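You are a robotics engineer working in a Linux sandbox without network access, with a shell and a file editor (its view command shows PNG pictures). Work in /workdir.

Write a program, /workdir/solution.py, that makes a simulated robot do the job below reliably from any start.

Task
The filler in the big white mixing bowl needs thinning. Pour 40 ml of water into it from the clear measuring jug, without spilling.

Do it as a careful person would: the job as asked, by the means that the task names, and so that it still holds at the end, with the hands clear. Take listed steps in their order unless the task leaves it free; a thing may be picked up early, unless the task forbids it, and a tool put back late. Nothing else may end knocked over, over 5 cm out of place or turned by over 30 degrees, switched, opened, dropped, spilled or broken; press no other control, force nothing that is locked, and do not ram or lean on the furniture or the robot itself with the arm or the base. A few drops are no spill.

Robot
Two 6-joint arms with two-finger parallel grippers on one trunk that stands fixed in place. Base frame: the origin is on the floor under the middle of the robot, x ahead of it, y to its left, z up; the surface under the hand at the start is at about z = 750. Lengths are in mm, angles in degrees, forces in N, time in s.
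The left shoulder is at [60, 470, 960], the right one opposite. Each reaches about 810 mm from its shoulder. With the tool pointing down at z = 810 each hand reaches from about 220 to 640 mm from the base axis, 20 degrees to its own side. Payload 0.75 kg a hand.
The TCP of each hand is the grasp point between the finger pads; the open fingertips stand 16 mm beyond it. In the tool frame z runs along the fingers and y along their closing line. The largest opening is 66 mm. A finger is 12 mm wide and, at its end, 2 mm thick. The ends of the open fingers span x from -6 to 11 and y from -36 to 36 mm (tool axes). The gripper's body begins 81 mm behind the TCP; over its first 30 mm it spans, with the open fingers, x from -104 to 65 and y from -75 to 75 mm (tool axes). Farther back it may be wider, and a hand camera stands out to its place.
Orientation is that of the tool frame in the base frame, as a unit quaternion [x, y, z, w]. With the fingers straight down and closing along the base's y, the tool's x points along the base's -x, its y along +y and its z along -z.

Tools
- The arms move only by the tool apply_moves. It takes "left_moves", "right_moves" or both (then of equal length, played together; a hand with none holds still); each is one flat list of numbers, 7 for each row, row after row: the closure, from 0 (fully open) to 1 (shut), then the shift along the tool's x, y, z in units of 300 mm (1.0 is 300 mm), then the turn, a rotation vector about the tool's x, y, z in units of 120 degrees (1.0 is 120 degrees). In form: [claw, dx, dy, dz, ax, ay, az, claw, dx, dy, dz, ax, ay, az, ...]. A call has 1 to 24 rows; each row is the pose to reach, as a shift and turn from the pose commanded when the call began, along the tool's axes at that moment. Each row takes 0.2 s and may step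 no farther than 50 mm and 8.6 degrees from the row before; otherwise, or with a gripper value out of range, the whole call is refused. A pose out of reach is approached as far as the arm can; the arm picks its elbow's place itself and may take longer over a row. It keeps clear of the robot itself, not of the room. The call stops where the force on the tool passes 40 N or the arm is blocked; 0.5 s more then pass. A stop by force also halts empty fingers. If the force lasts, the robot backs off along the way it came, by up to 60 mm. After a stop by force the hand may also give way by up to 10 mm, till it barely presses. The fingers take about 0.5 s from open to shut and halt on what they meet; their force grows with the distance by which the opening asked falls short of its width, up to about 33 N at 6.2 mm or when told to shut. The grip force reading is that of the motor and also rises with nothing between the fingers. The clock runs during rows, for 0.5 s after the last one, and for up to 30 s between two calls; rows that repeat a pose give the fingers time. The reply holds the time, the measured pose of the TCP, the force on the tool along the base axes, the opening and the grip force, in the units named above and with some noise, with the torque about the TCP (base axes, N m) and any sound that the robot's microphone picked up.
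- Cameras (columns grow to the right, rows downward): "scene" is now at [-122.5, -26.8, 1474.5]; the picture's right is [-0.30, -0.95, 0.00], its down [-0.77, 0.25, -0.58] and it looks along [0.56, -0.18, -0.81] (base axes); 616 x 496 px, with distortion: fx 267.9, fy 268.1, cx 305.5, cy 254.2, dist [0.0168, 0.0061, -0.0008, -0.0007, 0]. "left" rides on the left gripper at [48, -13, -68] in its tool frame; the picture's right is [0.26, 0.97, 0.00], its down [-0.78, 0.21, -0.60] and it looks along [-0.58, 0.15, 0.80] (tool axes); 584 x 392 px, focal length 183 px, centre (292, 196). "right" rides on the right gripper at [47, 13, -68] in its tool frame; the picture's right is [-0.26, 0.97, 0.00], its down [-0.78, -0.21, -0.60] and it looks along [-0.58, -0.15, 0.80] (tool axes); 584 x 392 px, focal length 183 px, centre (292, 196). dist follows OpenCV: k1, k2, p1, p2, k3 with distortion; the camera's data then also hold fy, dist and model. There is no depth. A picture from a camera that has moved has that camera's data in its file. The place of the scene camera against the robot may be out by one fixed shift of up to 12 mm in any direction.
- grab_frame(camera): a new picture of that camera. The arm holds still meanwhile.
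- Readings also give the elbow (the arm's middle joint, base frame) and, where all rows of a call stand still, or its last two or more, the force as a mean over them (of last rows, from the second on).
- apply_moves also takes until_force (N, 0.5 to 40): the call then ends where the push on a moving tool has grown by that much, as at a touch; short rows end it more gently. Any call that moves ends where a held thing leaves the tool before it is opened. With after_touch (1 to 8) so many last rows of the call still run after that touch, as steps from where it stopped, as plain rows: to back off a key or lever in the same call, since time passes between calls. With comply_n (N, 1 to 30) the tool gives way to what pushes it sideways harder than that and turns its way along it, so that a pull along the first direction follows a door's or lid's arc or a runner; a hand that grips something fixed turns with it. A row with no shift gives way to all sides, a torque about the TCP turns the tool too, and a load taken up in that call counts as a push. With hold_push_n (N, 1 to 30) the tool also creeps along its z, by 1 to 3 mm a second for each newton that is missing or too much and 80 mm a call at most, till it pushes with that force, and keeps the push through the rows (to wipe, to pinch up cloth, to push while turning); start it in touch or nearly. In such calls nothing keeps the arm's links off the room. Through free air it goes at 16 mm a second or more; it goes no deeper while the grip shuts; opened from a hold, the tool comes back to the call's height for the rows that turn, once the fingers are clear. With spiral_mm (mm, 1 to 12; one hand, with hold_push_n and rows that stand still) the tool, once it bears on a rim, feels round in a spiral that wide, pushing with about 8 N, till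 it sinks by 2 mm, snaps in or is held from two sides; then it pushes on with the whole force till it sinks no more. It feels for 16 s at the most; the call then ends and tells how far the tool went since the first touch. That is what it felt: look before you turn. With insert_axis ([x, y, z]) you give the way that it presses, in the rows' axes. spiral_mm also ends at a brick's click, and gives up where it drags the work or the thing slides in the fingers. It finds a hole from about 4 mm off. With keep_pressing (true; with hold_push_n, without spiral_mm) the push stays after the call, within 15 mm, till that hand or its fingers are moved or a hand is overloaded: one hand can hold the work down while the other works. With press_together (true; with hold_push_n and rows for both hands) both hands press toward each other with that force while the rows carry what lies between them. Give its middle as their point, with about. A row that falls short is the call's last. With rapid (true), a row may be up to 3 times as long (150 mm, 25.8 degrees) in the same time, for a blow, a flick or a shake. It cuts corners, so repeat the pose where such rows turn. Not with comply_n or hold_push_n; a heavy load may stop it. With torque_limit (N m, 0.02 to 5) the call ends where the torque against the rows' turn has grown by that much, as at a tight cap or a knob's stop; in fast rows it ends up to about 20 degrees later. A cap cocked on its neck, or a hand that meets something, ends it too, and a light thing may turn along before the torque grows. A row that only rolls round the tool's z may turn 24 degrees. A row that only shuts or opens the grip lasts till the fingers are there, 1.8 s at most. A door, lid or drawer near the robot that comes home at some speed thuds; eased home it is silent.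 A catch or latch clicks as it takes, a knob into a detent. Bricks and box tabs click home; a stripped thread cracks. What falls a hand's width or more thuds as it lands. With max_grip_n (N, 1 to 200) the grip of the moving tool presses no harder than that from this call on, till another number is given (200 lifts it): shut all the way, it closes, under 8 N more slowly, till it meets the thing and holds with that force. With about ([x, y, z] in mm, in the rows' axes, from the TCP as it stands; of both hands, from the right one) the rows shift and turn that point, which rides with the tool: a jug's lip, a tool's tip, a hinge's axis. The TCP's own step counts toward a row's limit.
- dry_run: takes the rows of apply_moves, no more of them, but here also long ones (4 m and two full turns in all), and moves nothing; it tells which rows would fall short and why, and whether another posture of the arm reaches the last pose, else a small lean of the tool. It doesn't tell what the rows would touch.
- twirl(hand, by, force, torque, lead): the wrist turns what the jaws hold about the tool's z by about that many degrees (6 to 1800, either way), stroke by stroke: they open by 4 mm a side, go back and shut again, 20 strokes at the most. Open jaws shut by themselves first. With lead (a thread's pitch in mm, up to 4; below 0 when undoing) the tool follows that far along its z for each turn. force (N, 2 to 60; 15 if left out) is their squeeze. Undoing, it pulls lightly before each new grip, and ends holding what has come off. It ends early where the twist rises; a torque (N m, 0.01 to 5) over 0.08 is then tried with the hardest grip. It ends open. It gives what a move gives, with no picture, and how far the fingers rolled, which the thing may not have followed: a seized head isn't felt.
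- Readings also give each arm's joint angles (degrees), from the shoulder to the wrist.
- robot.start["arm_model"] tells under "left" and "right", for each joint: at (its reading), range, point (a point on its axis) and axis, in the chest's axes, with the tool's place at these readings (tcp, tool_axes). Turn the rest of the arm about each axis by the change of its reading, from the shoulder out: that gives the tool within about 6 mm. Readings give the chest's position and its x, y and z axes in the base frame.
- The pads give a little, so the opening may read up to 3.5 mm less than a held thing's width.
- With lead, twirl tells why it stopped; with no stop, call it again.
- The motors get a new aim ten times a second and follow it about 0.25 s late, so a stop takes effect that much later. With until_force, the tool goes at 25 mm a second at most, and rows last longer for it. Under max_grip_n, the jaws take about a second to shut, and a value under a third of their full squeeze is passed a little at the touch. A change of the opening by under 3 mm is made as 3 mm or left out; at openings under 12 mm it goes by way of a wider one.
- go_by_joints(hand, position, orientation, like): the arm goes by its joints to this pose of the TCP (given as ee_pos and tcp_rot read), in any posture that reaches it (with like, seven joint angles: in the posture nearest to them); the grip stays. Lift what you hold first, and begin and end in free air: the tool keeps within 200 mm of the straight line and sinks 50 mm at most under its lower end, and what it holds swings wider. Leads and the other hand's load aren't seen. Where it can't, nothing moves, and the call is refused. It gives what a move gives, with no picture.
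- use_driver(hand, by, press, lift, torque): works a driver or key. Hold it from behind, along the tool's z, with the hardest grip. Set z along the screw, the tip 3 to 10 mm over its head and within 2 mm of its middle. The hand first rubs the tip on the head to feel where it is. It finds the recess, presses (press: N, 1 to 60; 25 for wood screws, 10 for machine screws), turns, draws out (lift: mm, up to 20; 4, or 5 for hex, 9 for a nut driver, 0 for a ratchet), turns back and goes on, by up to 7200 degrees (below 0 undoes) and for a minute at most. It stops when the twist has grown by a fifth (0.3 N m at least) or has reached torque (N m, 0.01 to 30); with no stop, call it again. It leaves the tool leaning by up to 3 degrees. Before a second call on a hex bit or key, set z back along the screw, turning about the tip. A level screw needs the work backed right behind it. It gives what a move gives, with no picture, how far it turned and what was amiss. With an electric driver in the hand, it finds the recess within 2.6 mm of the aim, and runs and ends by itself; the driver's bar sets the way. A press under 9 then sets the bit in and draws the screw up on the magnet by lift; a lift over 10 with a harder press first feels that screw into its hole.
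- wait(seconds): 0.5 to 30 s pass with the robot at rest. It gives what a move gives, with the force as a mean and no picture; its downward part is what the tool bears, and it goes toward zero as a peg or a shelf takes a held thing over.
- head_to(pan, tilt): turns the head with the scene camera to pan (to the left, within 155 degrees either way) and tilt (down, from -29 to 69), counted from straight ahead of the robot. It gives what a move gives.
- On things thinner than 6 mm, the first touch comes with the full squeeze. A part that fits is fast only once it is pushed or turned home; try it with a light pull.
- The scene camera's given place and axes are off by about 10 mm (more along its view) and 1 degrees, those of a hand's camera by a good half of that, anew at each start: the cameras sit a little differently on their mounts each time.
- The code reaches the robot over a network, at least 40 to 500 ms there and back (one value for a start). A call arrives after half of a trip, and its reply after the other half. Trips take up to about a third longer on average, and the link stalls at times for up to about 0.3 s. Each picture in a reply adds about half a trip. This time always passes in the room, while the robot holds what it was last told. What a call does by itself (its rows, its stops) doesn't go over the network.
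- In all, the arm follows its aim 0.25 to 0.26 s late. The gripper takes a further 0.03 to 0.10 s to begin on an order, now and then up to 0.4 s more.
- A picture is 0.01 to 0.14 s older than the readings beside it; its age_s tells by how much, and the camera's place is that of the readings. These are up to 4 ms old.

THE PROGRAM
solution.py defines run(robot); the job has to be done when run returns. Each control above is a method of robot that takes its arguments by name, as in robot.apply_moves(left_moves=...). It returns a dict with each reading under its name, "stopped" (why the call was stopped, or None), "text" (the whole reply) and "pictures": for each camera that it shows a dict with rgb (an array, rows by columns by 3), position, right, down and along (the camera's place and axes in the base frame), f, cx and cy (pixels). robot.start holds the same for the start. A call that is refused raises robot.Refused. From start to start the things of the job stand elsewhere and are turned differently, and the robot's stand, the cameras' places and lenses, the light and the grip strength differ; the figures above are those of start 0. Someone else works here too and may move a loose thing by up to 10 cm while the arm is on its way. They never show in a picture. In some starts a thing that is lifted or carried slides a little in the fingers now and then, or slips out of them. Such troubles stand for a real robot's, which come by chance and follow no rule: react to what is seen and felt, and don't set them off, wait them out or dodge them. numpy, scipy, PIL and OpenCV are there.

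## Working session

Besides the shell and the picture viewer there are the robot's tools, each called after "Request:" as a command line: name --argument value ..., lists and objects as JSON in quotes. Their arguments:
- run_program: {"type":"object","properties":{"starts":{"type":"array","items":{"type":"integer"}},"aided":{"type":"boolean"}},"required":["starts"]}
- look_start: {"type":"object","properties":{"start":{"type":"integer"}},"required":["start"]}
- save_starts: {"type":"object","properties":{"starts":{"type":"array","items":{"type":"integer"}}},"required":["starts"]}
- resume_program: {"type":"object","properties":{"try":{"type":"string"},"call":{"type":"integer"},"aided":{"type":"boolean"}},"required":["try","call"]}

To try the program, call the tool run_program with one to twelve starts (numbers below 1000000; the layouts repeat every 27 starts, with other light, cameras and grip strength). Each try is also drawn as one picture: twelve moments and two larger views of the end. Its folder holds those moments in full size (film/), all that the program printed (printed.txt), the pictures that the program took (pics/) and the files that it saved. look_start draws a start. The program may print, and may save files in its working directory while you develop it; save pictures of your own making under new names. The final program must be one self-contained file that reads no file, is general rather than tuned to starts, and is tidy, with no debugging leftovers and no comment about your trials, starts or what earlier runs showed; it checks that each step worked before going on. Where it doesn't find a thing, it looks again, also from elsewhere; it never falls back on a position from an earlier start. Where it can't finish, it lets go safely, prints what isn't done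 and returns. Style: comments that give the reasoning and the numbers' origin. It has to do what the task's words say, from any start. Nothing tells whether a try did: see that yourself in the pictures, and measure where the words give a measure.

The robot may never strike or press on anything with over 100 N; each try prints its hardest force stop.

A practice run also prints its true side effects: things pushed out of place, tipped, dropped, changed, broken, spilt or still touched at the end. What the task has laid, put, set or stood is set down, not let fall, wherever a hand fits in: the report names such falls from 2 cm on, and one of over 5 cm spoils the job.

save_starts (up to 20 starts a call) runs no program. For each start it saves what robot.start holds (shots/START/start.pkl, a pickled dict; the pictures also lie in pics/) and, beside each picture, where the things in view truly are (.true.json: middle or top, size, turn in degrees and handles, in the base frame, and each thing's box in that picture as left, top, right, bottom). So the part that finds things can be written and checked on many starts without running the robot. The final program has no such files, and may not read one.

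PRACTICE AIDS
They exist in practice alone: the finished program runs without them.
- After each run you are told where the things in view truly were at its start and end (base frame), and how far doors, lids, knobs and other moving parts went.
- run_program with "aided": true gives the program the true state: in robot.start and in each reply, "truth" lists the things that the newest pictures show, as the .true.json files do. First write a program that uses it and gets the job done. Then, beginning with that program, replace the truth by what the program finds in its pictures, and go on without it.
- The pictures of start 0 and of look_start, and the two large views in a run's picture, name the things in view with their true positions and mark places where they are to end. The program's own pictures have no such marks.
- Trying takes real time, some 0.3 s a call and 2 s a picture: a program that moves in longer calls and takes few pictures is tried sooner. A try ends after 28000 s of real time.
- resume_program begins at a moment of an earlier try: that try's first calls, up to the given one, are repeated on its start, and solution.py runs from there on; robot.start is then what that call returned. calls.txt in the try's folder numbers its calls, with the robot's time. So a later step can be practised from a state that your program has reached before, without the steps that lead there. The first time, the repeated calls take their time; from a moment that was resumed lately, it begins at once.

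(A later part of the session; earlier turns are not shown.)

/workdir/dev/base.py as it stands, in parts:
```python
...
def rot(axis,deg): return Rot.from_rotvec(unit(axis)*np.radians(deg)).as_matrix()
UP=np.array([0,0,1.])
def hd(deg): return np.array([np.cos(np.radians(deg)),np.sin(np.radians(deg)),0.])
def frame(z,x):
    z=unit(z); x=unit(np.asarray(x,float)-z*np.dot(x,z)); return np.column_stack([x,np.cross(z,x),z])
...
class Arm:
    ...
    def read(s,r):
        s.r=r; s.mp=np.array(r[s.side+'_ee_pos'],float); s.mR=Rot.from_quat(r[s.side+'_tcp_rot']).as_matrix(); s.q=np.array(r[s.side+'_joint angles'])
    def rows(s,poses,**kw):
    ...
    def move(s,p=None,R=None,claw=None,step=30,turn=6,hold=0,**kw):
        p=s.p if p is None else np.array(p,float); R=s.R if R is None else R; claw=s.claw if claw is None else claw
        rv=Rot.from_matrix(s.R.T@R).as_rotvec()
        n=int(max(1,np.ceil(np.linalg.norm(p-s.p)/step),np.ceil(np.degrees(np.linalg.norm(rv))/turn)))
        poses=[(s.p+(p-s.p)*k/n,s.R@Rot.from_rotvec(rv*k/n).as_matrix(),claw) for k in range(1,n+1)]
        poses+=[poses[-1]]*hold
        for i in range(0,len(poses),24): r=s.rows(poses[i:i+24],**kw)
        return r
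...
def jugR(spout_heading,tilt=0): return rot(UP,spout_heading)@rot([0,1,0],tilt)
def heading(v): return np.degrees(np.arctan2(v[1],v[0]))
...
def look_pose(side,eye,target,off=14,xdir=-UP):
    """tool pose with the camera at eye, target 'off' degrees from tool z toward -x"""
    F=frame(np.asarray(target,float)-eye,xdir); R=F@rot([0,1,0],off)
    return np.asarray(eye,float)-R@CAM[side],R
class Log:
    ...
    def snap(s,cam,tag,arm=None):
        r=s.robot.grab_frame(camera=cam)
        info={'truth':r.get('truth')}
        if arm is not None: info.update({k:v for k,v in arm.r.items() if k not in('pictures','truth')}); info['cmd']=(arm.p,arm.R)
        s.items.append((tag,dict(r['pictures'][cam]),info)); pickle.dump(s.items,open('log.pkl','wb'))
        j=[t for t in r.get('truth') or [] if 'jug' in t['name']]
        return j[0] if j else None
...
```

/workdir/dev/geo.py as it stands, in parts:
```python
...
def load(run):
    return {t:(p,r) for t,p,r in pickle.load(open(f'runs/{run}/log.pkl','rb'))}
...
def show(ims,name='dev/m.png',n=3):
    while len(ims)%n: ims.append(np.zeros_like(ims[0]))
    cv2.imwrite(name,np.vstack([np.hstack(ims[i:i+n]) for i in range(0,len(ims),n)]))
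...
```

View /workdir/dev/m.png

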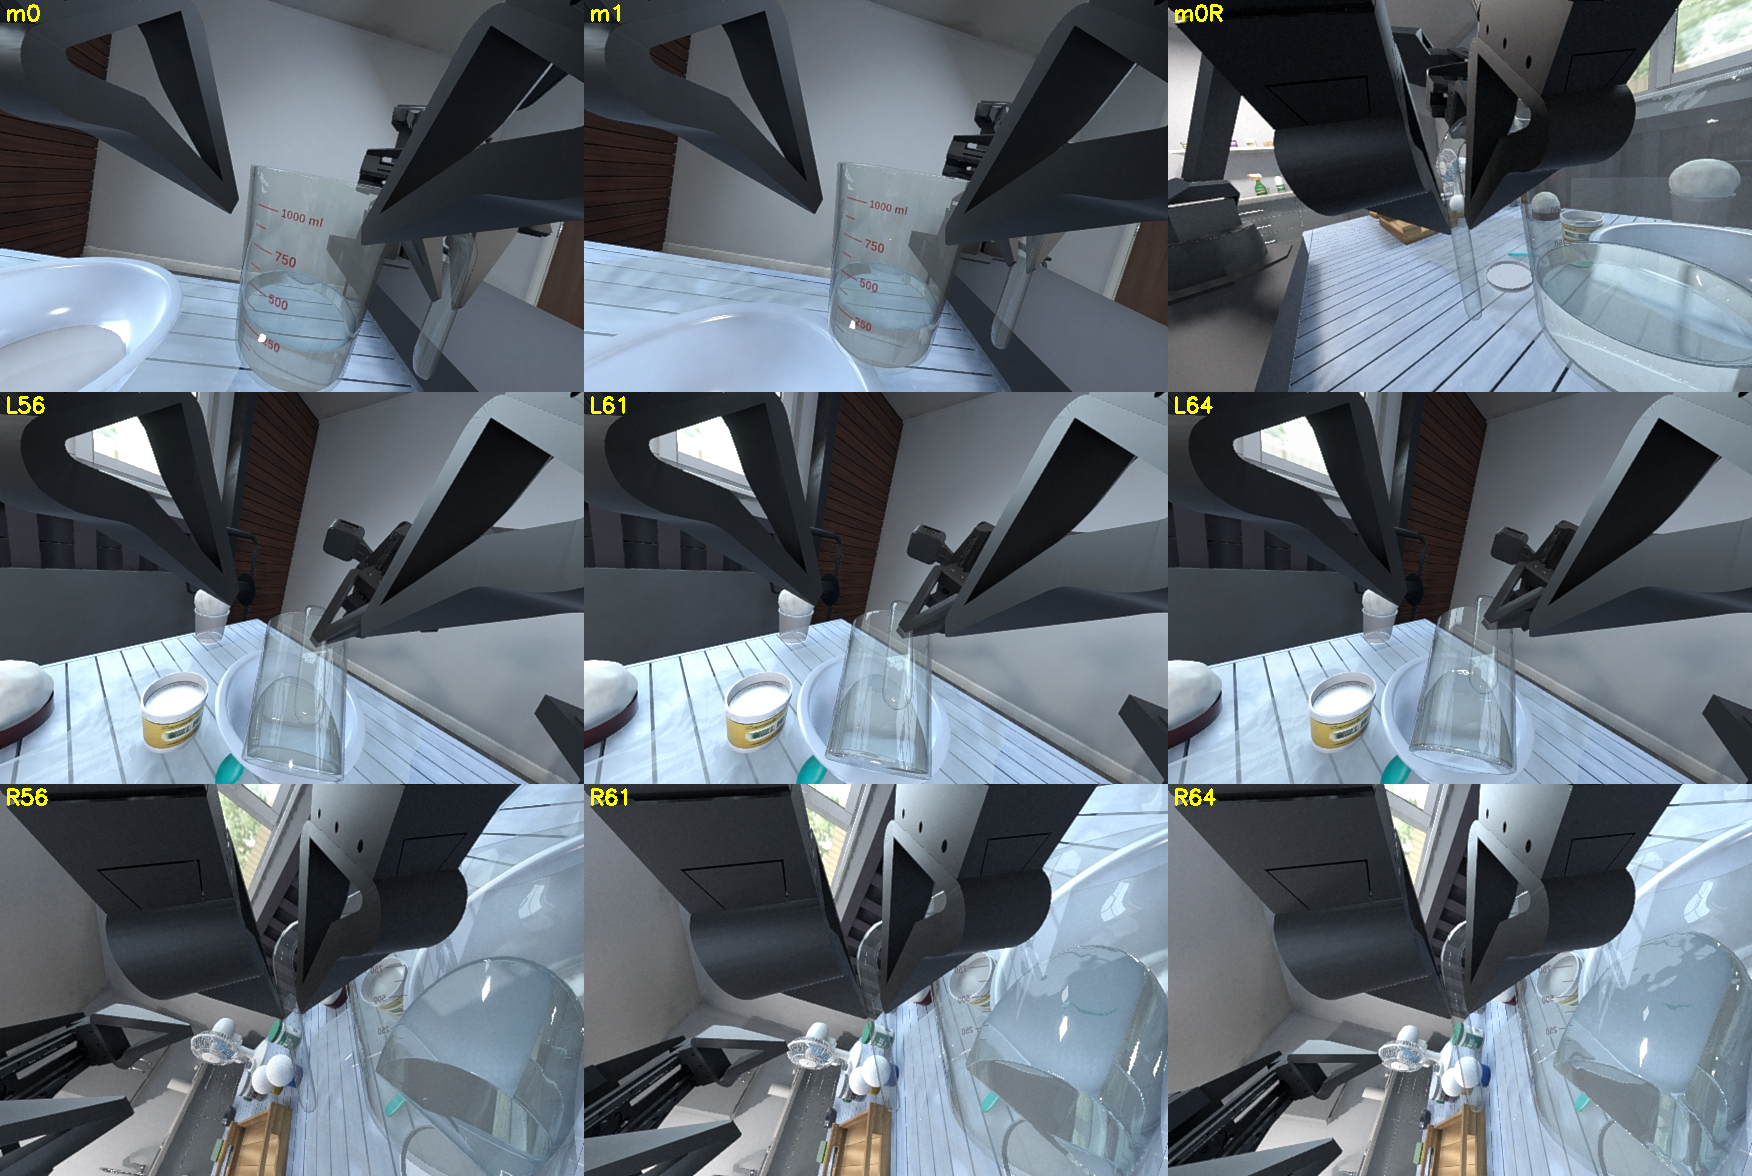

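```bash
cd /workdir; cat >> dev/base.py <<'E'
class Soft:
    """wrist-centre servo"""
    def __init__(s,A): s.A=A; s.sync()
    def wr(s,p,R): return p-199.8*R[:,2]
    def sync(s):
        A=s.A; s.dW=s.wr(A.p,A.R)-s.wr(A.mp,A.mR); s.Ro=A.R@A.mR.T
    def cmd(s,W,R,step,turn,hold=0):
        A=s.A; W0=s.wr(A.p,A.R); R0=A.R; rv=Rot.from_matrix(R0.T@R).as_rotvec()
        n=int(max(1,np.ceil(np.linalg.norm(W-W0)/step),np.ceil(np.degrees(np.linalg.norm(rv))/turn)))
        poses=[]
        for k in range(1,n+1):
            Rk=R0@Rot.from_rotvec(rv*k/n).as_matrix(); poses.append((W0+(W-W0)*k/n+199.8*Rk[:,2],Rk,A.claw))
        poses+=[poses[-1]]*hold
        for i in range(0,len(poses),24): A.rows(poses[i:i+24])
    def go(s,p,R,step=15,turn=3,n=1,tol=5):
        A=s.A; W=s.wr(p,R); s.cmd(W+s.dW,s.Ro@R,step,turn,1)
        for i in range(n):
            e=W-s.wr(A.mp,A.mR); w=Rot.from_matrix(R@A.mR.T).as_rotvec()
            if np.linalg.norm(e)<tol and np.degrees(np.linalg.norm(w))<1: break
            s.dW=s.dW+0.8*e; s.Ro=Rot.from_rotvec(0.8*w).as_matrix()@s.Ro
            s.cmd(W+s.dW,s.Ro@R,5,1,1)
E
cat > dev/e7.py <<'E'
LIP=np.array([71.5,0,145.]); G=np.array([-91.5,0,90.])
def run(robot):
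    L=Arm(robot,'left'); A=Arm(robot,'right'); log=Log(robot); A.claw=1; sg=1
    A.p=A.mp+np.array([1.63,5.6,29.4]); A.R=Rot.from_rotvec(np.radians([2.45,-.8,.66])).as_matrix()@A.mR
    Z=Soft(A)
    c=sn=np.sqrt(.5); T=frame([0,sg*c,-sn],-np.array([0,sg*sn,c]))
    Z.go(A.mp+[0,0,110],A.mR)
    S=np.array([380,-60,875.]); B=np.array([625,-94,0.]); rad=heading(B-[60,-470,0])
    def tilt(): return np.degrees(np.arccos((A.mR@T.T)[2,2]))
    def station(tag):
        Rj=jugR(70-90*sg); Z.go(S+Rj@G,Rj@T,n=2); robot.wait(seconds=4)
        log.snap('left',tag,A); log.snap('right',tag+'R',A)
    Rj=jugR(rad-90*sg,66); Rp=Rj@T; W=Z.wr(B-25*hd(rad)+[0,0,925]+Rj@(G-LIP),Rp); print('W',W,np.linalg.norm(W-[60,-470,960]))
    def at(t,up=0):
        R=jugR(rad-90*sg,t)@T; return W+[0,0,up]+199.8*R[:,2],R
    def view(h,el,dist,off=14,zt=45):
        tg=S+[0,0,zt]; eye=tg+dist*(hd(h)*np.cos(np.radians(el))+UP*np.sin(np.radians(el)))
        lp,lR=look_pose('left',eye,tg,off); L.move(lp,lR,hold=3)
    view(70,30,185,14,35); station('m0')
    for k,top in enumerate((65,67,69,71)):
        lp,lR=look_pose('left',[380,150,1040],B+[0,0,860],12); L.move(lp,lR,hold=1)
        A.verbose=k==0
        Z.go(*at(20,45),n=1); Z.go(*at(50,35),n=0); Z.go(*at(56),n=2); A.verbose=0
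        ax=jugR(rad-90*sg)[:,1]
        Wc=Z.wr(A.p,A.R)
        for t in (60,top-2,top-1,top):
            Z.cmd(Wc,rot(ax,t-tilt())@A.R,5,0.5); A.read(robot.wait(seconds=1.5))
            if t>60:
                j=log.snap('left',f'L{k}_{t}',A); log.snap('right',f'R{k}_{t}',A)
                print(t,round(tilt(),2),j and j['tilt'],A.q,np.array(A.r['right_wrist_force']))
        A.read(robot.wait(seconds=4)); print(A.r['text'][-100:]); log.snap('left',f'L{k}_e',A); log.snap('right',f'R{k}_e',A)
        Z.go(*at(50,35),n=0); Z.go(*at(20,45),n=0)
        Rj=jugR(70-90*sg); Z.go(S+Rj@G,Rj@T,n=0)
        view(70,30,185,14,35); station(f'm{k+1}')
E
cat dev/base.py dev/e7.py > solution.py
```

```text
(no output)
```

Request:
resume_program --try "004_start0" --call 11 --aided true

```text
start 0: the program ran to its end; ended at 312 s after 140 calls; force stops 0; side effects: water jug is still touched; picture: runs/009_start0/film.png
truly, at the start (base frame, mm): measuring jug middle [326.0, -51.0, 822.0], turned 95.0 degrees; plastic mixing bowl middle [625.0, -94.0, 790.0], turned -90.0 degrees; tub lid middle [507.0, 133.0, 755.0], turned -90.0 degrees
truly, at the end (base frame, mm): measuring jug middle [367.0, -35.0, 898.0], turned 167.0 degrees; plastic mixing bowl middle [614.0, -93.0, 791.0], turned -94.0 degrees; tub lid middle [507.0, 133.0, 755.0], turned -90.0 degrees; plastic spoon middle [600.0, 109.0, 758.0], turned -72.0 degrees; plastic drop sheet middle [646.0, 38.0, 752.0], its own corners [[421.0, 388.0, 764.0], [432.0, -309.0, 756.0], [857.0, -302.0, 751.0], [809.0, 383.0, 757.0]], 100% lying open; filler tub middle [732.0, 87.0, 786.0], turned -76.0 degrees
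W [ 493.51 -196.55 1109.  ] 533.7675439450188
18 [ 581.2  -76.2 1029.3] F [-21.9 -13.   -9.2] q [32.2 32.2 62.1 24.9 41.  -5.5] e [-3.59  1.63 -6.56]
3 [ 583.8  -78.1 1023.6] F [-22.8 -12.7  -8.7] q [32.2 32.9 61.6 23.7 41.3 -5. ] e [-3.53  1.17 -5.78]
12 [ 554.   -29.7 1059.3] F [2.7 1.8 2. ] q [32.  33.2 62.4 55.8 42.4 -9. ] e [ 0.95  0.36 -1.93]
4 [ 547.5  -23.  1038.6] F [3.3 1.3 3.5] q [ 32.   34.   67.2  67.9  40.8 -17.6] e [-0.34 -0.18  0.57]
3 [ 547.8  -22.1 1030.9] F [0.  0.2 1.1] q [ 32.   34.8  67.3  68.5  40.9 -17.5] e [ 0.92 -1.07 -0.25]
63 62.84 63 [ 32.1  35.    0.   67.7  75.6  42.3 -18. ] [-8.5 -5.  -1.6]
64 64.15 64 [ 32.1  35.1   0.   67.7  77.   42.3 -18.1] [-3.  -0.6 -0.2]
65 65.13 65 [ 32.1  35.2   0.   67.8  78.1  42.5 -18.2] [ 2.2  1.9 -0.2]
chest axes: [[1.0, 0.0, -0.0001], [0.0, 1.0, 0.0], [0.0001, 0.0, 1.0]]
head pan, tilt: [-17.6, 54.3]
65 65.0 65 [ 32.2  35.1   0.   67.4  77.4  42.4 -17.3] [-5.  -2.8 -1.1]
66 65.88 66 [ 32.2  35.2   0.   67.5  78.5  42.5 -17.5] [-3.9 -2.  -0.1]
67 67.56 67 [ 32.2  35.2   0.   67.5  79.9  42.8 -17.3] [-5.1 -2.5 -2.4]
chest axes: [[1.0, 0.0, -0.0001], [0.0, 1.0, 0.0], [0.0001, 0.0, 1.0]]
head pan, tilt: [-17.6, 54.3]
67 67.06 67 [ 32.2  34.9   0.   68.1  79.9  42.8 -18.1] [-4.2 -2.4 -1.3]
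68 68.01 68 [ 32.2  35.    0.   68.1  81.   42.9 -18.2] [-1.4 -0.9 -0.5]
69 68.76 69 [ 32.2  35.    0.   68.1  81.8  42.9 -18.2] [-6.8 -3.4 -1.4]
chest axes: [[1.0, 0.0, -0.0001], [0.0, 1.0, 0.0], [0.0001, 0.0, 1.0]]
head pan, tilt: [-17.6, 54.3]
69 68.93 69 [ 32.2  34.8   0.   68.   82.   43.  -18.3] [-2.5 -0.9 -0.8]
70 69.98 70 [ 32.2  34.9   0.   67.9  82.5  43.8 -17.6] [-13.8  -8.5  -2.6]
71 71.08 71 [ 32.2  34.9   0.   67.8  83.9  43.8 -18.1] [-6.4 -3.4 -1. ]
960.1]
chest axes: [[1.0, 0.0, 0.0], [0.0, 1.0, 0.0], [0.0, 0.0, 1.0]]
head pan, tilt: [-17.6, 54.3]
```

```bash
cd /workdir; cat > dev/mt.py <<'E'
import pickle,cv2,numpy as np,sys
log={t:(p,i) for t,p,i in pickle.load(open(f'runs/{sys.argv[1]}/log.pkl','rb'))}
n=int(sys.argv[2]); ims=[]
for t in sys.argv[3:]:
    im=cv2.cvtColor(log[t][0]['rgb'],cv2.COLOR_RGB2BGR)[::-1,::-1].copy(); ims.append(cv2.putText(im,t,(5,20),0,0.7,(0,255,255),2))
while len(ims)%n: ims.append(np.zeros_like(ims[0]))
cv2.imwrite('dev/m.png',np.vstack([np.hstack(ims[i:i+n]) for i in range(0,len(ims),n)]))
E
python dev/mt.py 009_start0 3 m0 m1 m2 m3 m4 m4R L0_65 L1_67 L3_71 R0_65 R1_67 R3_71; python - <<'E'
import pickle,numpy as np
for t,p,i in pickle.load(open('/workdir/runs/009_start0/log.pkl','rb')):
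    if t[0]=='m' and t[-1]!='R' or t.endswith('_e') and t[0]=='L':
        d={x['name']:x for x in i['truth']}
        print(t,i['time'],i['right_ee_pos'],np.round(i['cmd'][0]),i['right_gripper_width'],[(d[k]['centre'],d[k]['tilt'],d[k]['yaw']) for k in ('measuring jug','plastic mixing bowl') if k in d])
E
```

```text
m0 37.5 [294.3, -29.3, 975.4] [294. -29. 979.] 9.6 [([369.0, -53.0, 946.0], 2, 159.0), ([625.0, -94.0, 790.0], 0, -90.0)]
L0_e 84.3 [541.2, -12.4, 1041.6] [ 541.  -12. 1051.] 9.6 [([544.0, -13.0, 952.0], 65, 120.0), ([625.0, -94.0, 791.0], 0, -90.0)]
m1 103.2 [293.5, -30.1, 961.1] [295. -27. 986.] 9.6 [([370.0, -51.0, 933.0], 2, 160.0), ([625.0, -94.0, 791.0], 0, -90.0)]
L1_e 151.1 [540.6, -9.4, 1048.6] [ 540.   -9. 1057.] 9.6 [([541.0, -7.0, 958.0], 67, 119.0), ([625.0, -94.0, 791.0], 0, -90.0)]
m2 170.1 [291.5, -27.5, 959.6] [294. -26. 988.] 9.9 [([366.0, -45.0, 917.0], 9, 164.0), ([625.0, -94.0, 791.0], 0, -90.0)]
L2_e 218.7 [539.1, -8.4, 1051.3] [ 538.   -9. 1060.] 9.2 [([539.0, 6.0, 958.0], 69, 136.0), ([625.0, -94.0, 791.0], 0, -90.0)]
m3 238.0 [293.1, -27.2, 963.4] [296. -25. 987.] 9.2 [([372.0, -40.0, 919.0], 11, 167.0), ([625.0, -95.0, 791.0], 0, -90.0)]
L3_e 287.6 [537.2, -6.6, 1059.5] [ 537.   -7. 1066.] 7.9 [([531.0, 19.0, 962.0], 71, 128.0), ([625.0, -95.0, 791.0], 0, -90.0)]
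m4 305.5 [293.5, -28.2, 961.0] [293. -28. 978.] 8.2 [([368.0, -35.0, 898.0], 15, 167.0), ([614.0, -93.0, 791.0], 0, -94.0)]
```

View /workdir/dev/m.png

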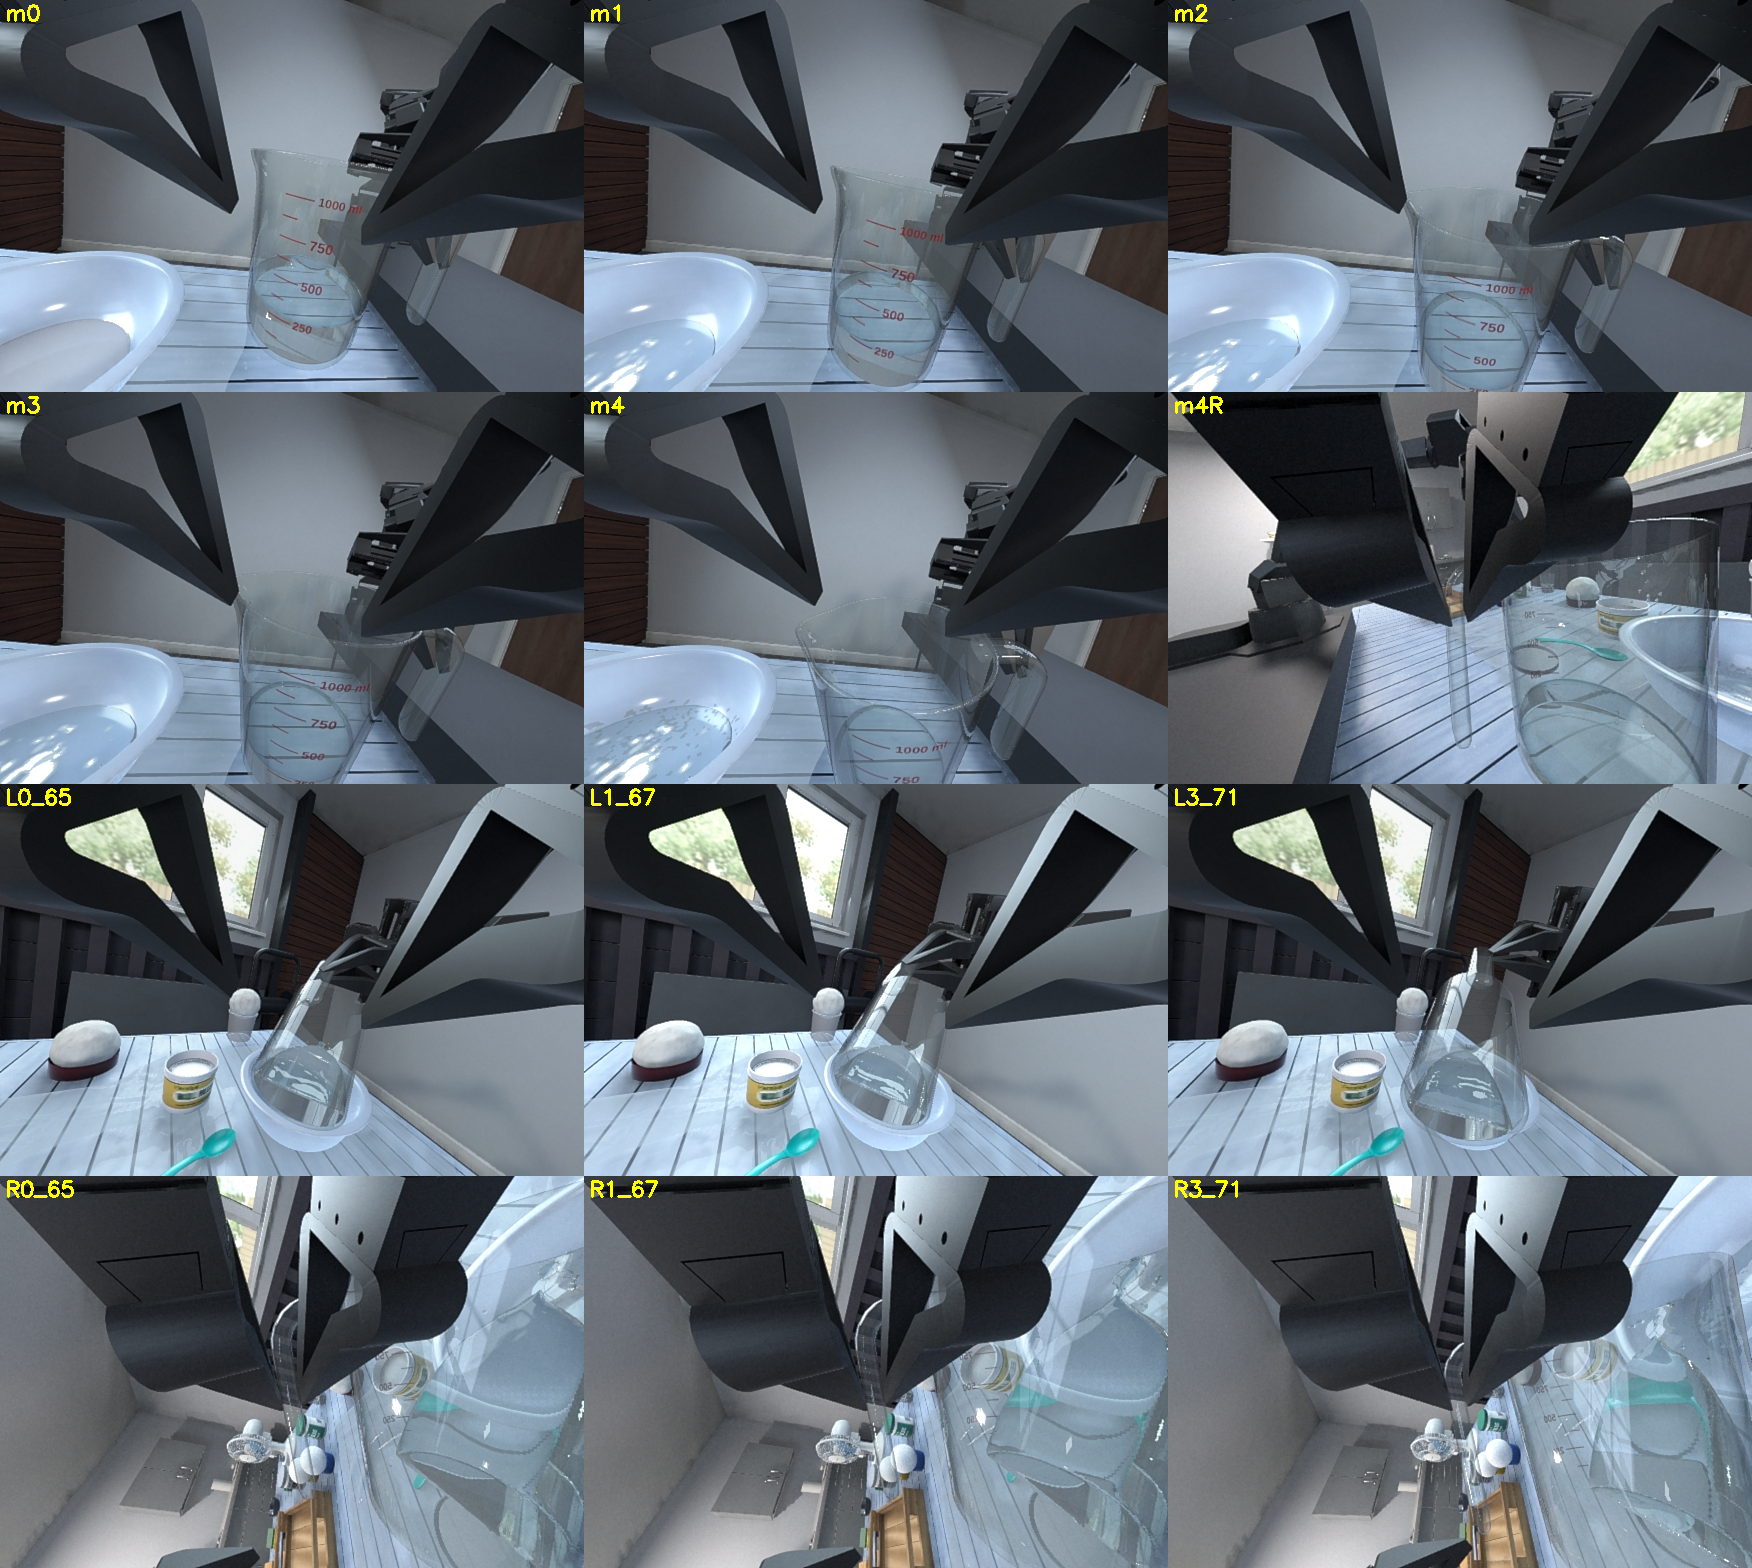

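```bash
cd /workdir; awk '$2>145 && $2<175' runs/009_start0/calls.txt | tr '\n' ';'; python - <<'E'
import pickle,numpy as np
from scipy.spatial.transform import Rotation as Rot
for t,p,i in pickle.load(open('/workdir/runs/009_start0/log.pkl','rb')):
    if t=='L1_e': print(repr(i['cmd'][0].round(4).tolist()),Rot.from_matrix(i['cmd'][1]).as_quat().round(7).tolist()); print(i['text'])
    if t[0]=='R' or t[-1]=='R':
        j=[x for x in i['truth'] if 'jug' in x['name']][0]; R=Rot.from_quat(i['right_tcp_rot']).as_matrix()
        print(t,i['time'],(R.T@(np.array(j['handles'][0])-i['right_ee_pos'])).round(0),(R.T@(np.array(j['centre'])-i['right_ee_pos'])).round(0),i['right_gripper_width'],i['right_grasp_force'])
E
```

```text
71 145.1 s wait;72 145.4 s grab_frame;73 146.0 s grab_frame;74 151.1 s wait;75 151.4 s grab_frame;76 152.0 s grab_frame;77 154.4 s apply_moves;78 157.7 s apply_moves;79 162.2 s apply_moves;80 165.8 s apply_moves;81 167.1 s apply_moves;82 168.5 s apply_moves;83 170.1 s apply_moves;m0R 37.5 [13.  1. 19.] [ 20. -78.  23.] 9.6 33.3
R0_63 68.6 [18. -2. 24.] [ 23. -82.  28.] 9.6 32.6
R0_64 73.6 [17. -3. 24.] [ 23. -83.  27.] 9.6 33.5
R0_65 78.3 [18. -3. 25.] [ 24. -82.  27.] 9.6 32.6
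R0_e 84.3 [17. -2. 25.] [ 23. -82.  27.] 9.6 33.2
m1R 103.2 [10.  2. 20.] [ 15. -79.  25.] 9.6 33.5
R1_65 135.4 [18. -2. 24.] [ 23. -83.  28.] 9.6 32.4
R1_66 140.1 [17. -1. 24.] [ 23. -82.  29.] 9.6 32.9
R1_67 145.1 [17. -2. 24.] [ 24. -83.  27.] 9.6 32.5
[540.0821, -9.2984, 1056.7926] [-0.0158935, 0.7942971, 0.587102, 0.1554049]
time: 151.1
left_ee_pos: [448.1, 100.0, 1031.4]
left_tcp_rot: [0.349, 0.836, -0.159, 0.394]
left_wrist_force: [3.4, -3.2, -1.7]
left_mean force: [3.61, -2.8, -1.44]
left_torque: [0.02, 0.03, 0.02]
left_gripper_width: 66.0
left_grasp_force: 0.1
left_joint angles: [43.2, 7.2, 0.0, 100.4, 2.9, 22.2, -4.3]
left_elbow: [130.9, 404.0, 1250.0]
right_ee_pos: [540.6, -9.4, 1048.6]
right_tcp_rot: [-0.015, 0.799, 0.581, 0.153]
right_wrist_force: [-3.5, -2.1, -1.4]
right_mean force: [-4.01, -1.91, -1.53]
right_torque: [-0.12, -0.12, -0.14]
right_gripper_width: 9.6
right_grasp_force: 32.8
right_joint angles: [32.2, 35.3, 0.0, 67.5, 79.9, 42.8, -17.4]
right_elbow: [248.1, -351.9, 1170.1]
chest position: [-0.0, 0.1, 960.1]
chest axes: [[1.0, 0.0, -0.0001], [0.0, 1.0, 0.0], [0.0001, 0.0, 1.0]]
head pan, tilt: [-17.6, 54.3]
R1_e 151.1 [17. -3. 24.] [ 24. -83.  27.] 9.6 32.8
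m2R 170.1 [17.  3. 24.] [ 23. -76.  36.] 9.9 33.6
R2_67 203.2 [24. -3. 29.] [ 26. -83.  39.] 9.6 33.1
R2_68 207.9 [24. -3. 29.] [ 26. -83.  38.] 9.2 33.0
R2_69 212.7 [23. -2. 29.] [ 26. -83.  38.] 9.2 33.0
R2_e 218.7 [24. -3. 29.] [ 26. -83.  38.] 9.2 33.3
m3R 238.0 [19.  1. 28.] [ 20. -79.  41.] 9.2 32.8
R3_69 271.6 [28. -3. 41.] [ 33. -84.  46.] 8.2 32.8
R3_70 276.6 [28. -3. 41.] [ 32. -84.  46.] 7.9 32.9
R3_71 281.6 [28. -3. 41.] [ 32. -85.  46.] 7.9 32.7
R3_e 287.6 [28. -4. 41.] [ 32. -84.  46.] 7.9 32.8
m4R 305.5 [22.  6. 39.] [ 31. -72.  58.] 8.2 33.0
```

```bash
cd /workdir; cat > dev/e8.py <<'E'
LIP=np.array([71.5,0,145.]); G=np.array([-91.5,0,90.])
def run(robot):
    A=Arm(robot,'right'); log=Log(robot); A.claw=1; sg=1
    A.p=np.array([540.0821, -9.2984, 1056.7926]); A.R=Rot.from_quat([-0.0158935, 0.7942971, 0.587102, 0.1554049]).as_matrix()
    Z=Soft(A)
    c=sn=np.sqrt(.5); T=frame([0,sg*c,-sn],-np.array([0,sg*sn,c]))
    S=np.array([380,-60,875.]); B=np.array([625,-94,0.]); rad=heading(B-[60,-470,0])
    Rj=jugR(rad-90*sg,66); Rp=Rj@T; W=Z.wr(B-25*hd(rad)+[0,0,925]+Rj@(G-LIP),Rp)
    def at(t,up=0):
        R=jugR(rad-90*sg,t)@T; return W+[0,0,up]+199.8*R[:,2],R
    def rep(tag):
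        j=log.snap('right',tag,A); print(tag,A.r['time'],(A.mR.T@(np.array(j['centre'])-A.mp)).round(0),j['foot_top_z'],j['tilt'],A.q,A.mp-A.p,A.r['right_gripper_width'])
    Z.go(*at(50,35),n=0); rep('a'); Z.go(*at(20,45),n=0); rep('b')
    Rj=jugR(70-90*sg); Z.go(S+Rj@G,Rj@T,n=0); rep('c')
    Z.go(S+Rj@G,Rj@T,n=2); rep('d')
    for i in range(8): A.read(robot.wait(seconds=20)); rep(f'w{i}')
E
cat dev/base.py dev/e8.py > solution.py
```

```text
(no output)
```

Request:
resume_program --try "009_start0" --call 74 --aided true

```text
start 0: the program ran to its end; ended at 338 s after 25 calls; force stops 0; side effects: water jug is still touched; picture: runs/010_start0/film.png
truly, at the start (base frame, mm): measuring jug middle [326.0, -51.0, 822.0], turned 95.0 degrees; plastic mixing bowl middle [625.0, -94.0, 790.0], turned -90.0 degrees; tub lid middle [507.0, 133.0, 755.0], turned -90.0 degrees
truly, at the end (base frame, mm): measuring jug middle [370.0, -41.0, 925.0], turned 164.0 degrees; plastic mixing bowl middle [625.0, -94.0, 791.0], turned -90.0 degrees; tub lid middle [507.0, 133.0, 755.0], turned -90.0 degrees; plastic spoon middle [600.0, 109.0, 758.0], turned -72.0 degrees; plastic drop sheet middle [646.0, 38.0, 752.0], its own corners [[421.0, 388.0, 764.0], [432.0, -309.0, 756.0], [857.0, -302.0, 751.0], [809.0, 383.0, 757.0]], 100% lying open; filler tub middle [732.0, 87.0, 786.0], turned -76.0 degrees
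a 153.6 [ 25. -82.  41.] [821.0, 1055.0] 51 [32.2 35.2  0.  63.3 56.8 42.5 -8.9] [  1.78   1.29 -30.56] 9.2
b 157.5 [ 22. -81.  40.] [819.0, 1031.0] 23 [32.2 35.1  0.  62.  24.1 41.4 -4.1] [ -0.58   0.04 -33.21] 9.2
c 162.5 [ 21. -79.  41.] [828.0, 992.0] 7 [ 58.9   8.6   0.  111.   25.   19.  -31. ] [  0.83  -0.8  -18.05] 9.2
d 165.8 [ 21. -79.  42.] [836.0, 997.0] 6 [ 59.    7.8   0.  111.2  25.3  18.8 -31.9] [  0.    -0.13 -19.95] 9.2
w0 187.2 [ 22. -78.  42.] [839.0, 1001.0] 6 [ 59.1   7.2   0.  111.3  25.2  18.9 -31.9] [ -0.5   -0.63 -15.45] 9.2
w1 208.6 [ 23. -77.  42.] [840.0, 1003.0] 6 [ 59.2   6.8   0.  111.6  24.6  18.4 -31.2] [ -0.9   -1.33 -13.35] 9.2
w2 230.0 [ 23. -77.  43.] [842.0, 1004.0] 5 [ 59.2   6.6   0.  111.6  24.6  18.3 -31.2] [ -0.7   -1.03 -11.55] 9.2
w3 251.4 [ 23. -77.  43.] [843.0, 1006.0] 5 [ 59.2   6.5   0.  111.6  24.6  18.3 -31.2] [ -0.9   -1.33 -10.35] 9.2
w4 272.8 [ 23. -77.  44.] [843.0, 1006.0] 5 [ 59.2   6.4   0.  111.6  24.6  18.3 -31.2] [-1.   -1.33 -9.35] 9.2
w5 294.2 [ 24. -77.  44.] [843.0, 1007.0] 5 [ 59.2   6.3   0.  111.6  24.7  18.3 -31.3] [-1.   -1.33 -8.85] 9.2
w6 315.7 [ 24. -77.  44.] [843.0, 1007.0] 5 [ 59.2   6.3   0.  111.6  24.7  18.3 -31.3] [-0.9  -1.33 -8.65] 9.2
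w7 337.1 [ 24. -77.  44.] [843.0, 1007.0] 6 [ 59.2   6.3   0.  111.6  24.7  18.3 -31.3] [-0.9  -1.33 -8.45] 9.2
```

```bash
cd /workdir; cat > dev/t6.py <<'E'
exec(open('dev/geo.py').read())
ims=[]
for run,t in (('006_start1','over'),('006_start14','over'),('006_start4','p110'),('006_start26','p60'),('009_start0','m0')):
    p,i=load(run)[t]; f=np.log(cv2.GaussianBlur(p['rgb'].astype(np.float32),(0,0),0.8)+10)[::-1,::-1][120:,100:500]
    L=cv2.morphologyEx(f.mean(2),cv2.MORPH_CLOSE,np.ones((5,5)))
    for ch,k in ((L,250),(f[...,2]-f[...,1],1200),(f[...,2]-f[...,0],700),(f[...,1]-f[...,0],1200)):
        ims.append(cv2.resize(np.clip(150+k*(ch-np.median(ch[150:,100:300])),0,255).astype(np.uint8),None,fx=1.2,fy=1.2))
show(ims,n=4)
E
python dev/t6.py
```

```text
(no output)
```

View /workdir/dev/m.png

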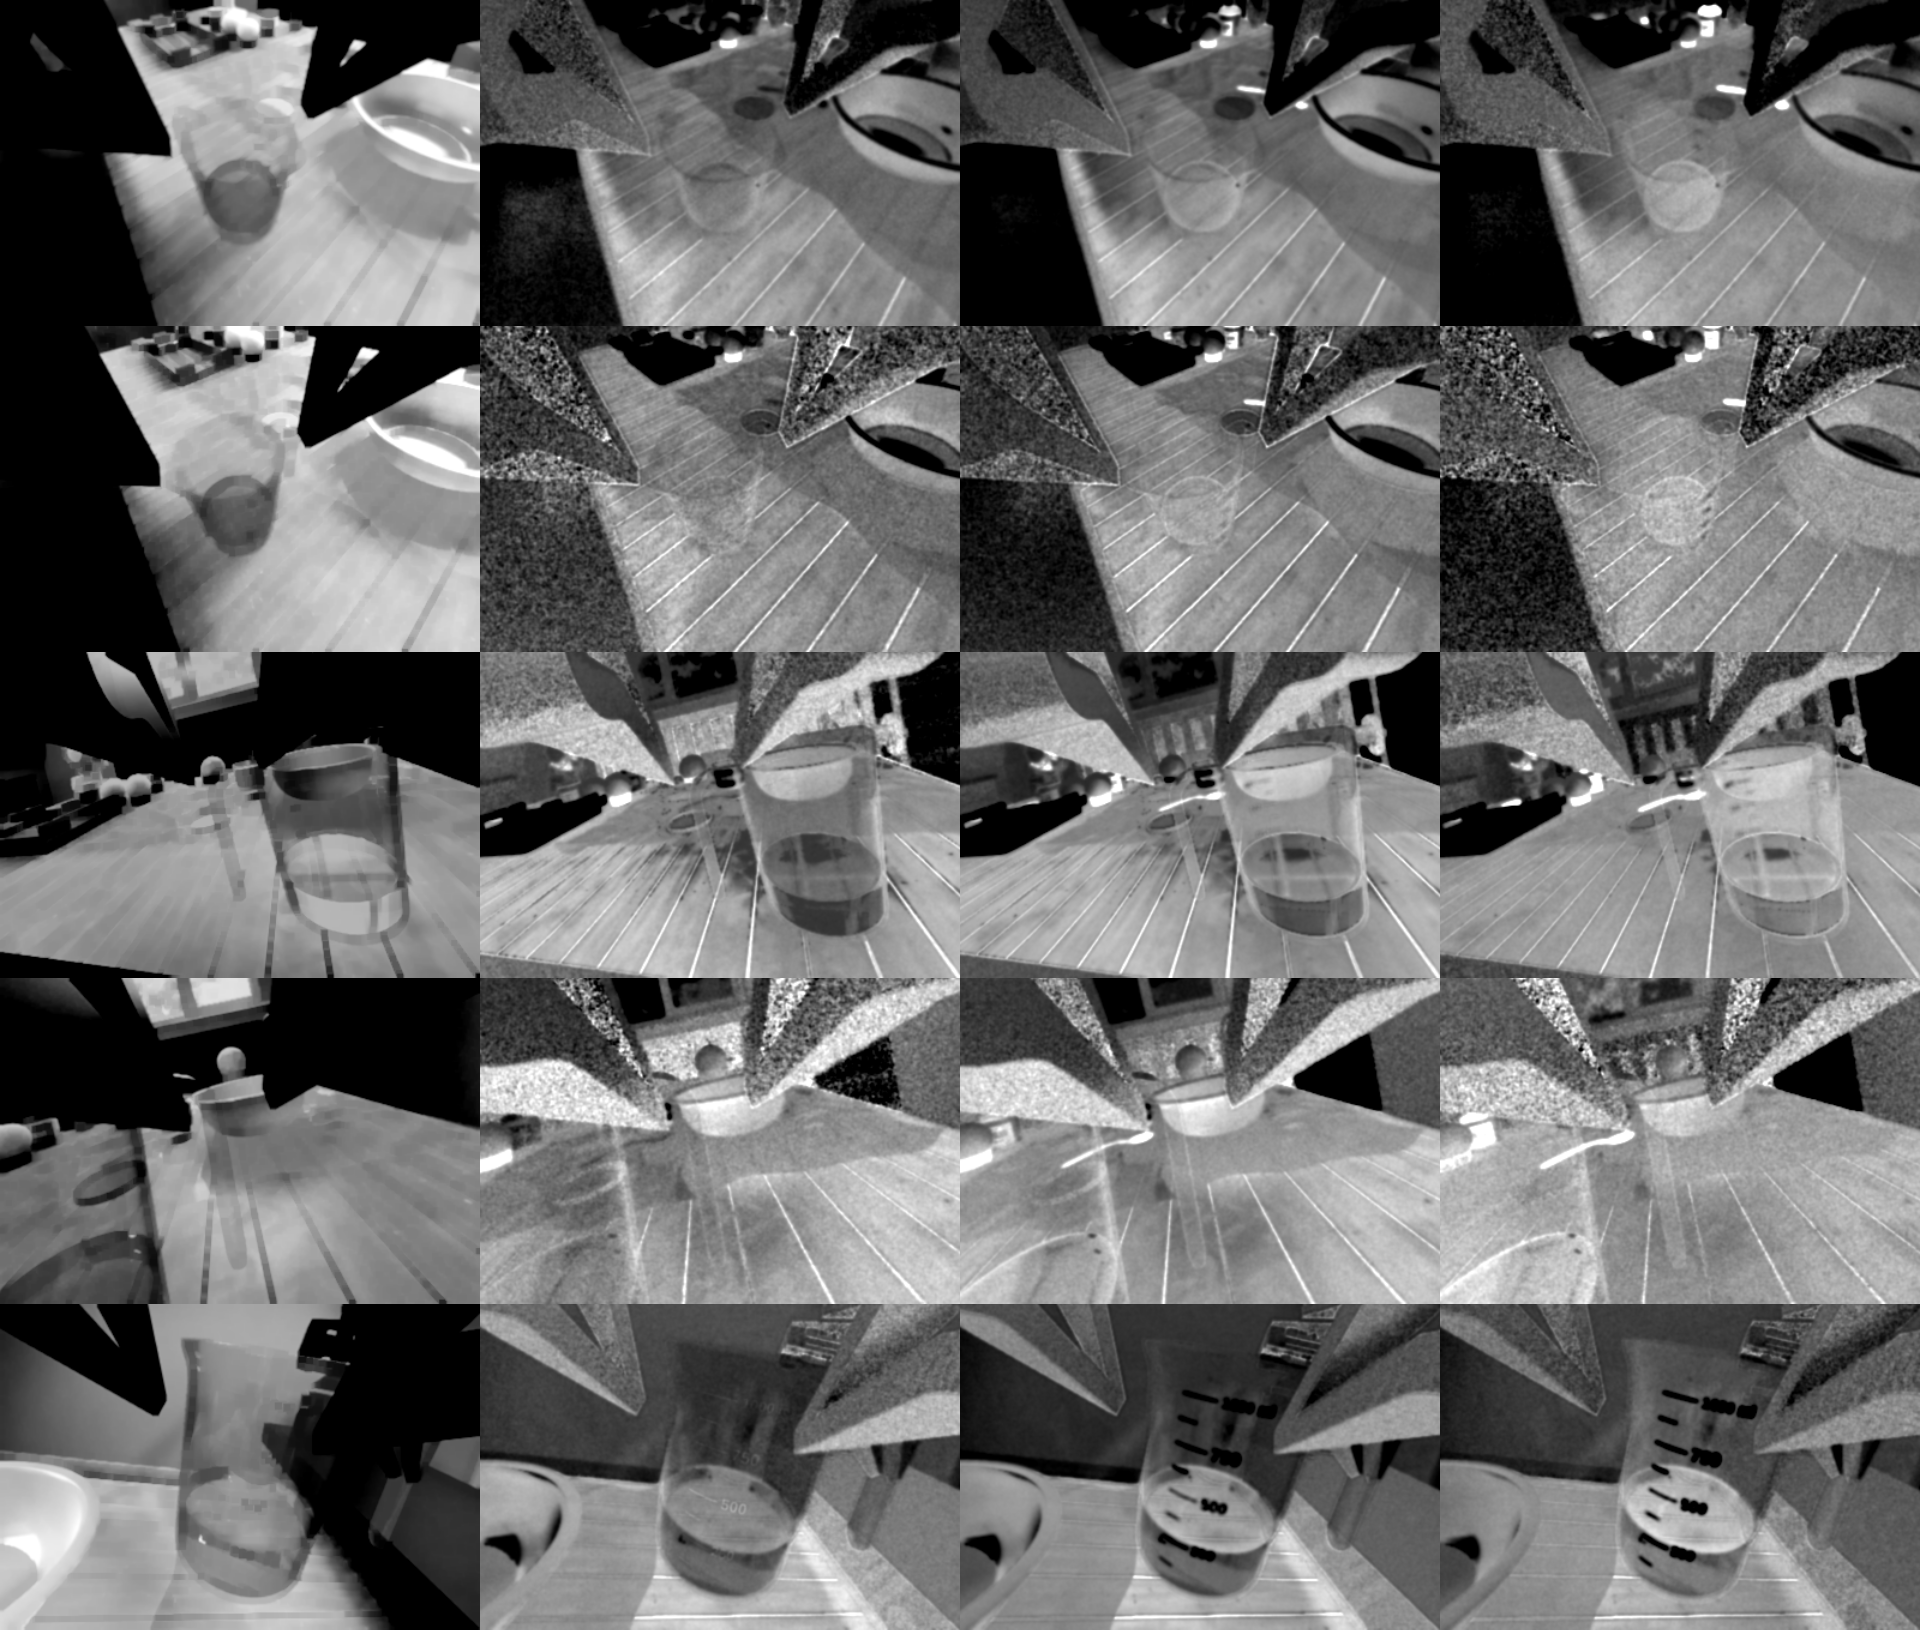

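```bash
cd /workdir; cat > dev/t7.py <<'E'
exec(open('dev/geo.py').read())
ims=[]
for run,t in (('006_start4','over'),('006_start26','over'),('006_start15','over'),('006_start4','p110'),('006_start26','p110'),('006_start15','p110')):
    p,i=load(run)[t]; im=cv2.cvtColor(p['rgb'],cv2.COLOR_RGB2BGR)
    im=(255*(im/255.)**0.55).astype(np.uint8)[::-1,::-1][150:290,150:420]
    im=cv2.resize(im,None,fx=3.4,fy=3.4,interpolation=cv2.INTER_CUBIC); ims.append(im)
    print(i['right_gripper_width'])
show([ims[k] for k in (0,3,1,4,2,5)],n=2)
E
python dev/t7.py
```

```text
66.1
66.0
66.0
30.1
30.1
30.0
```

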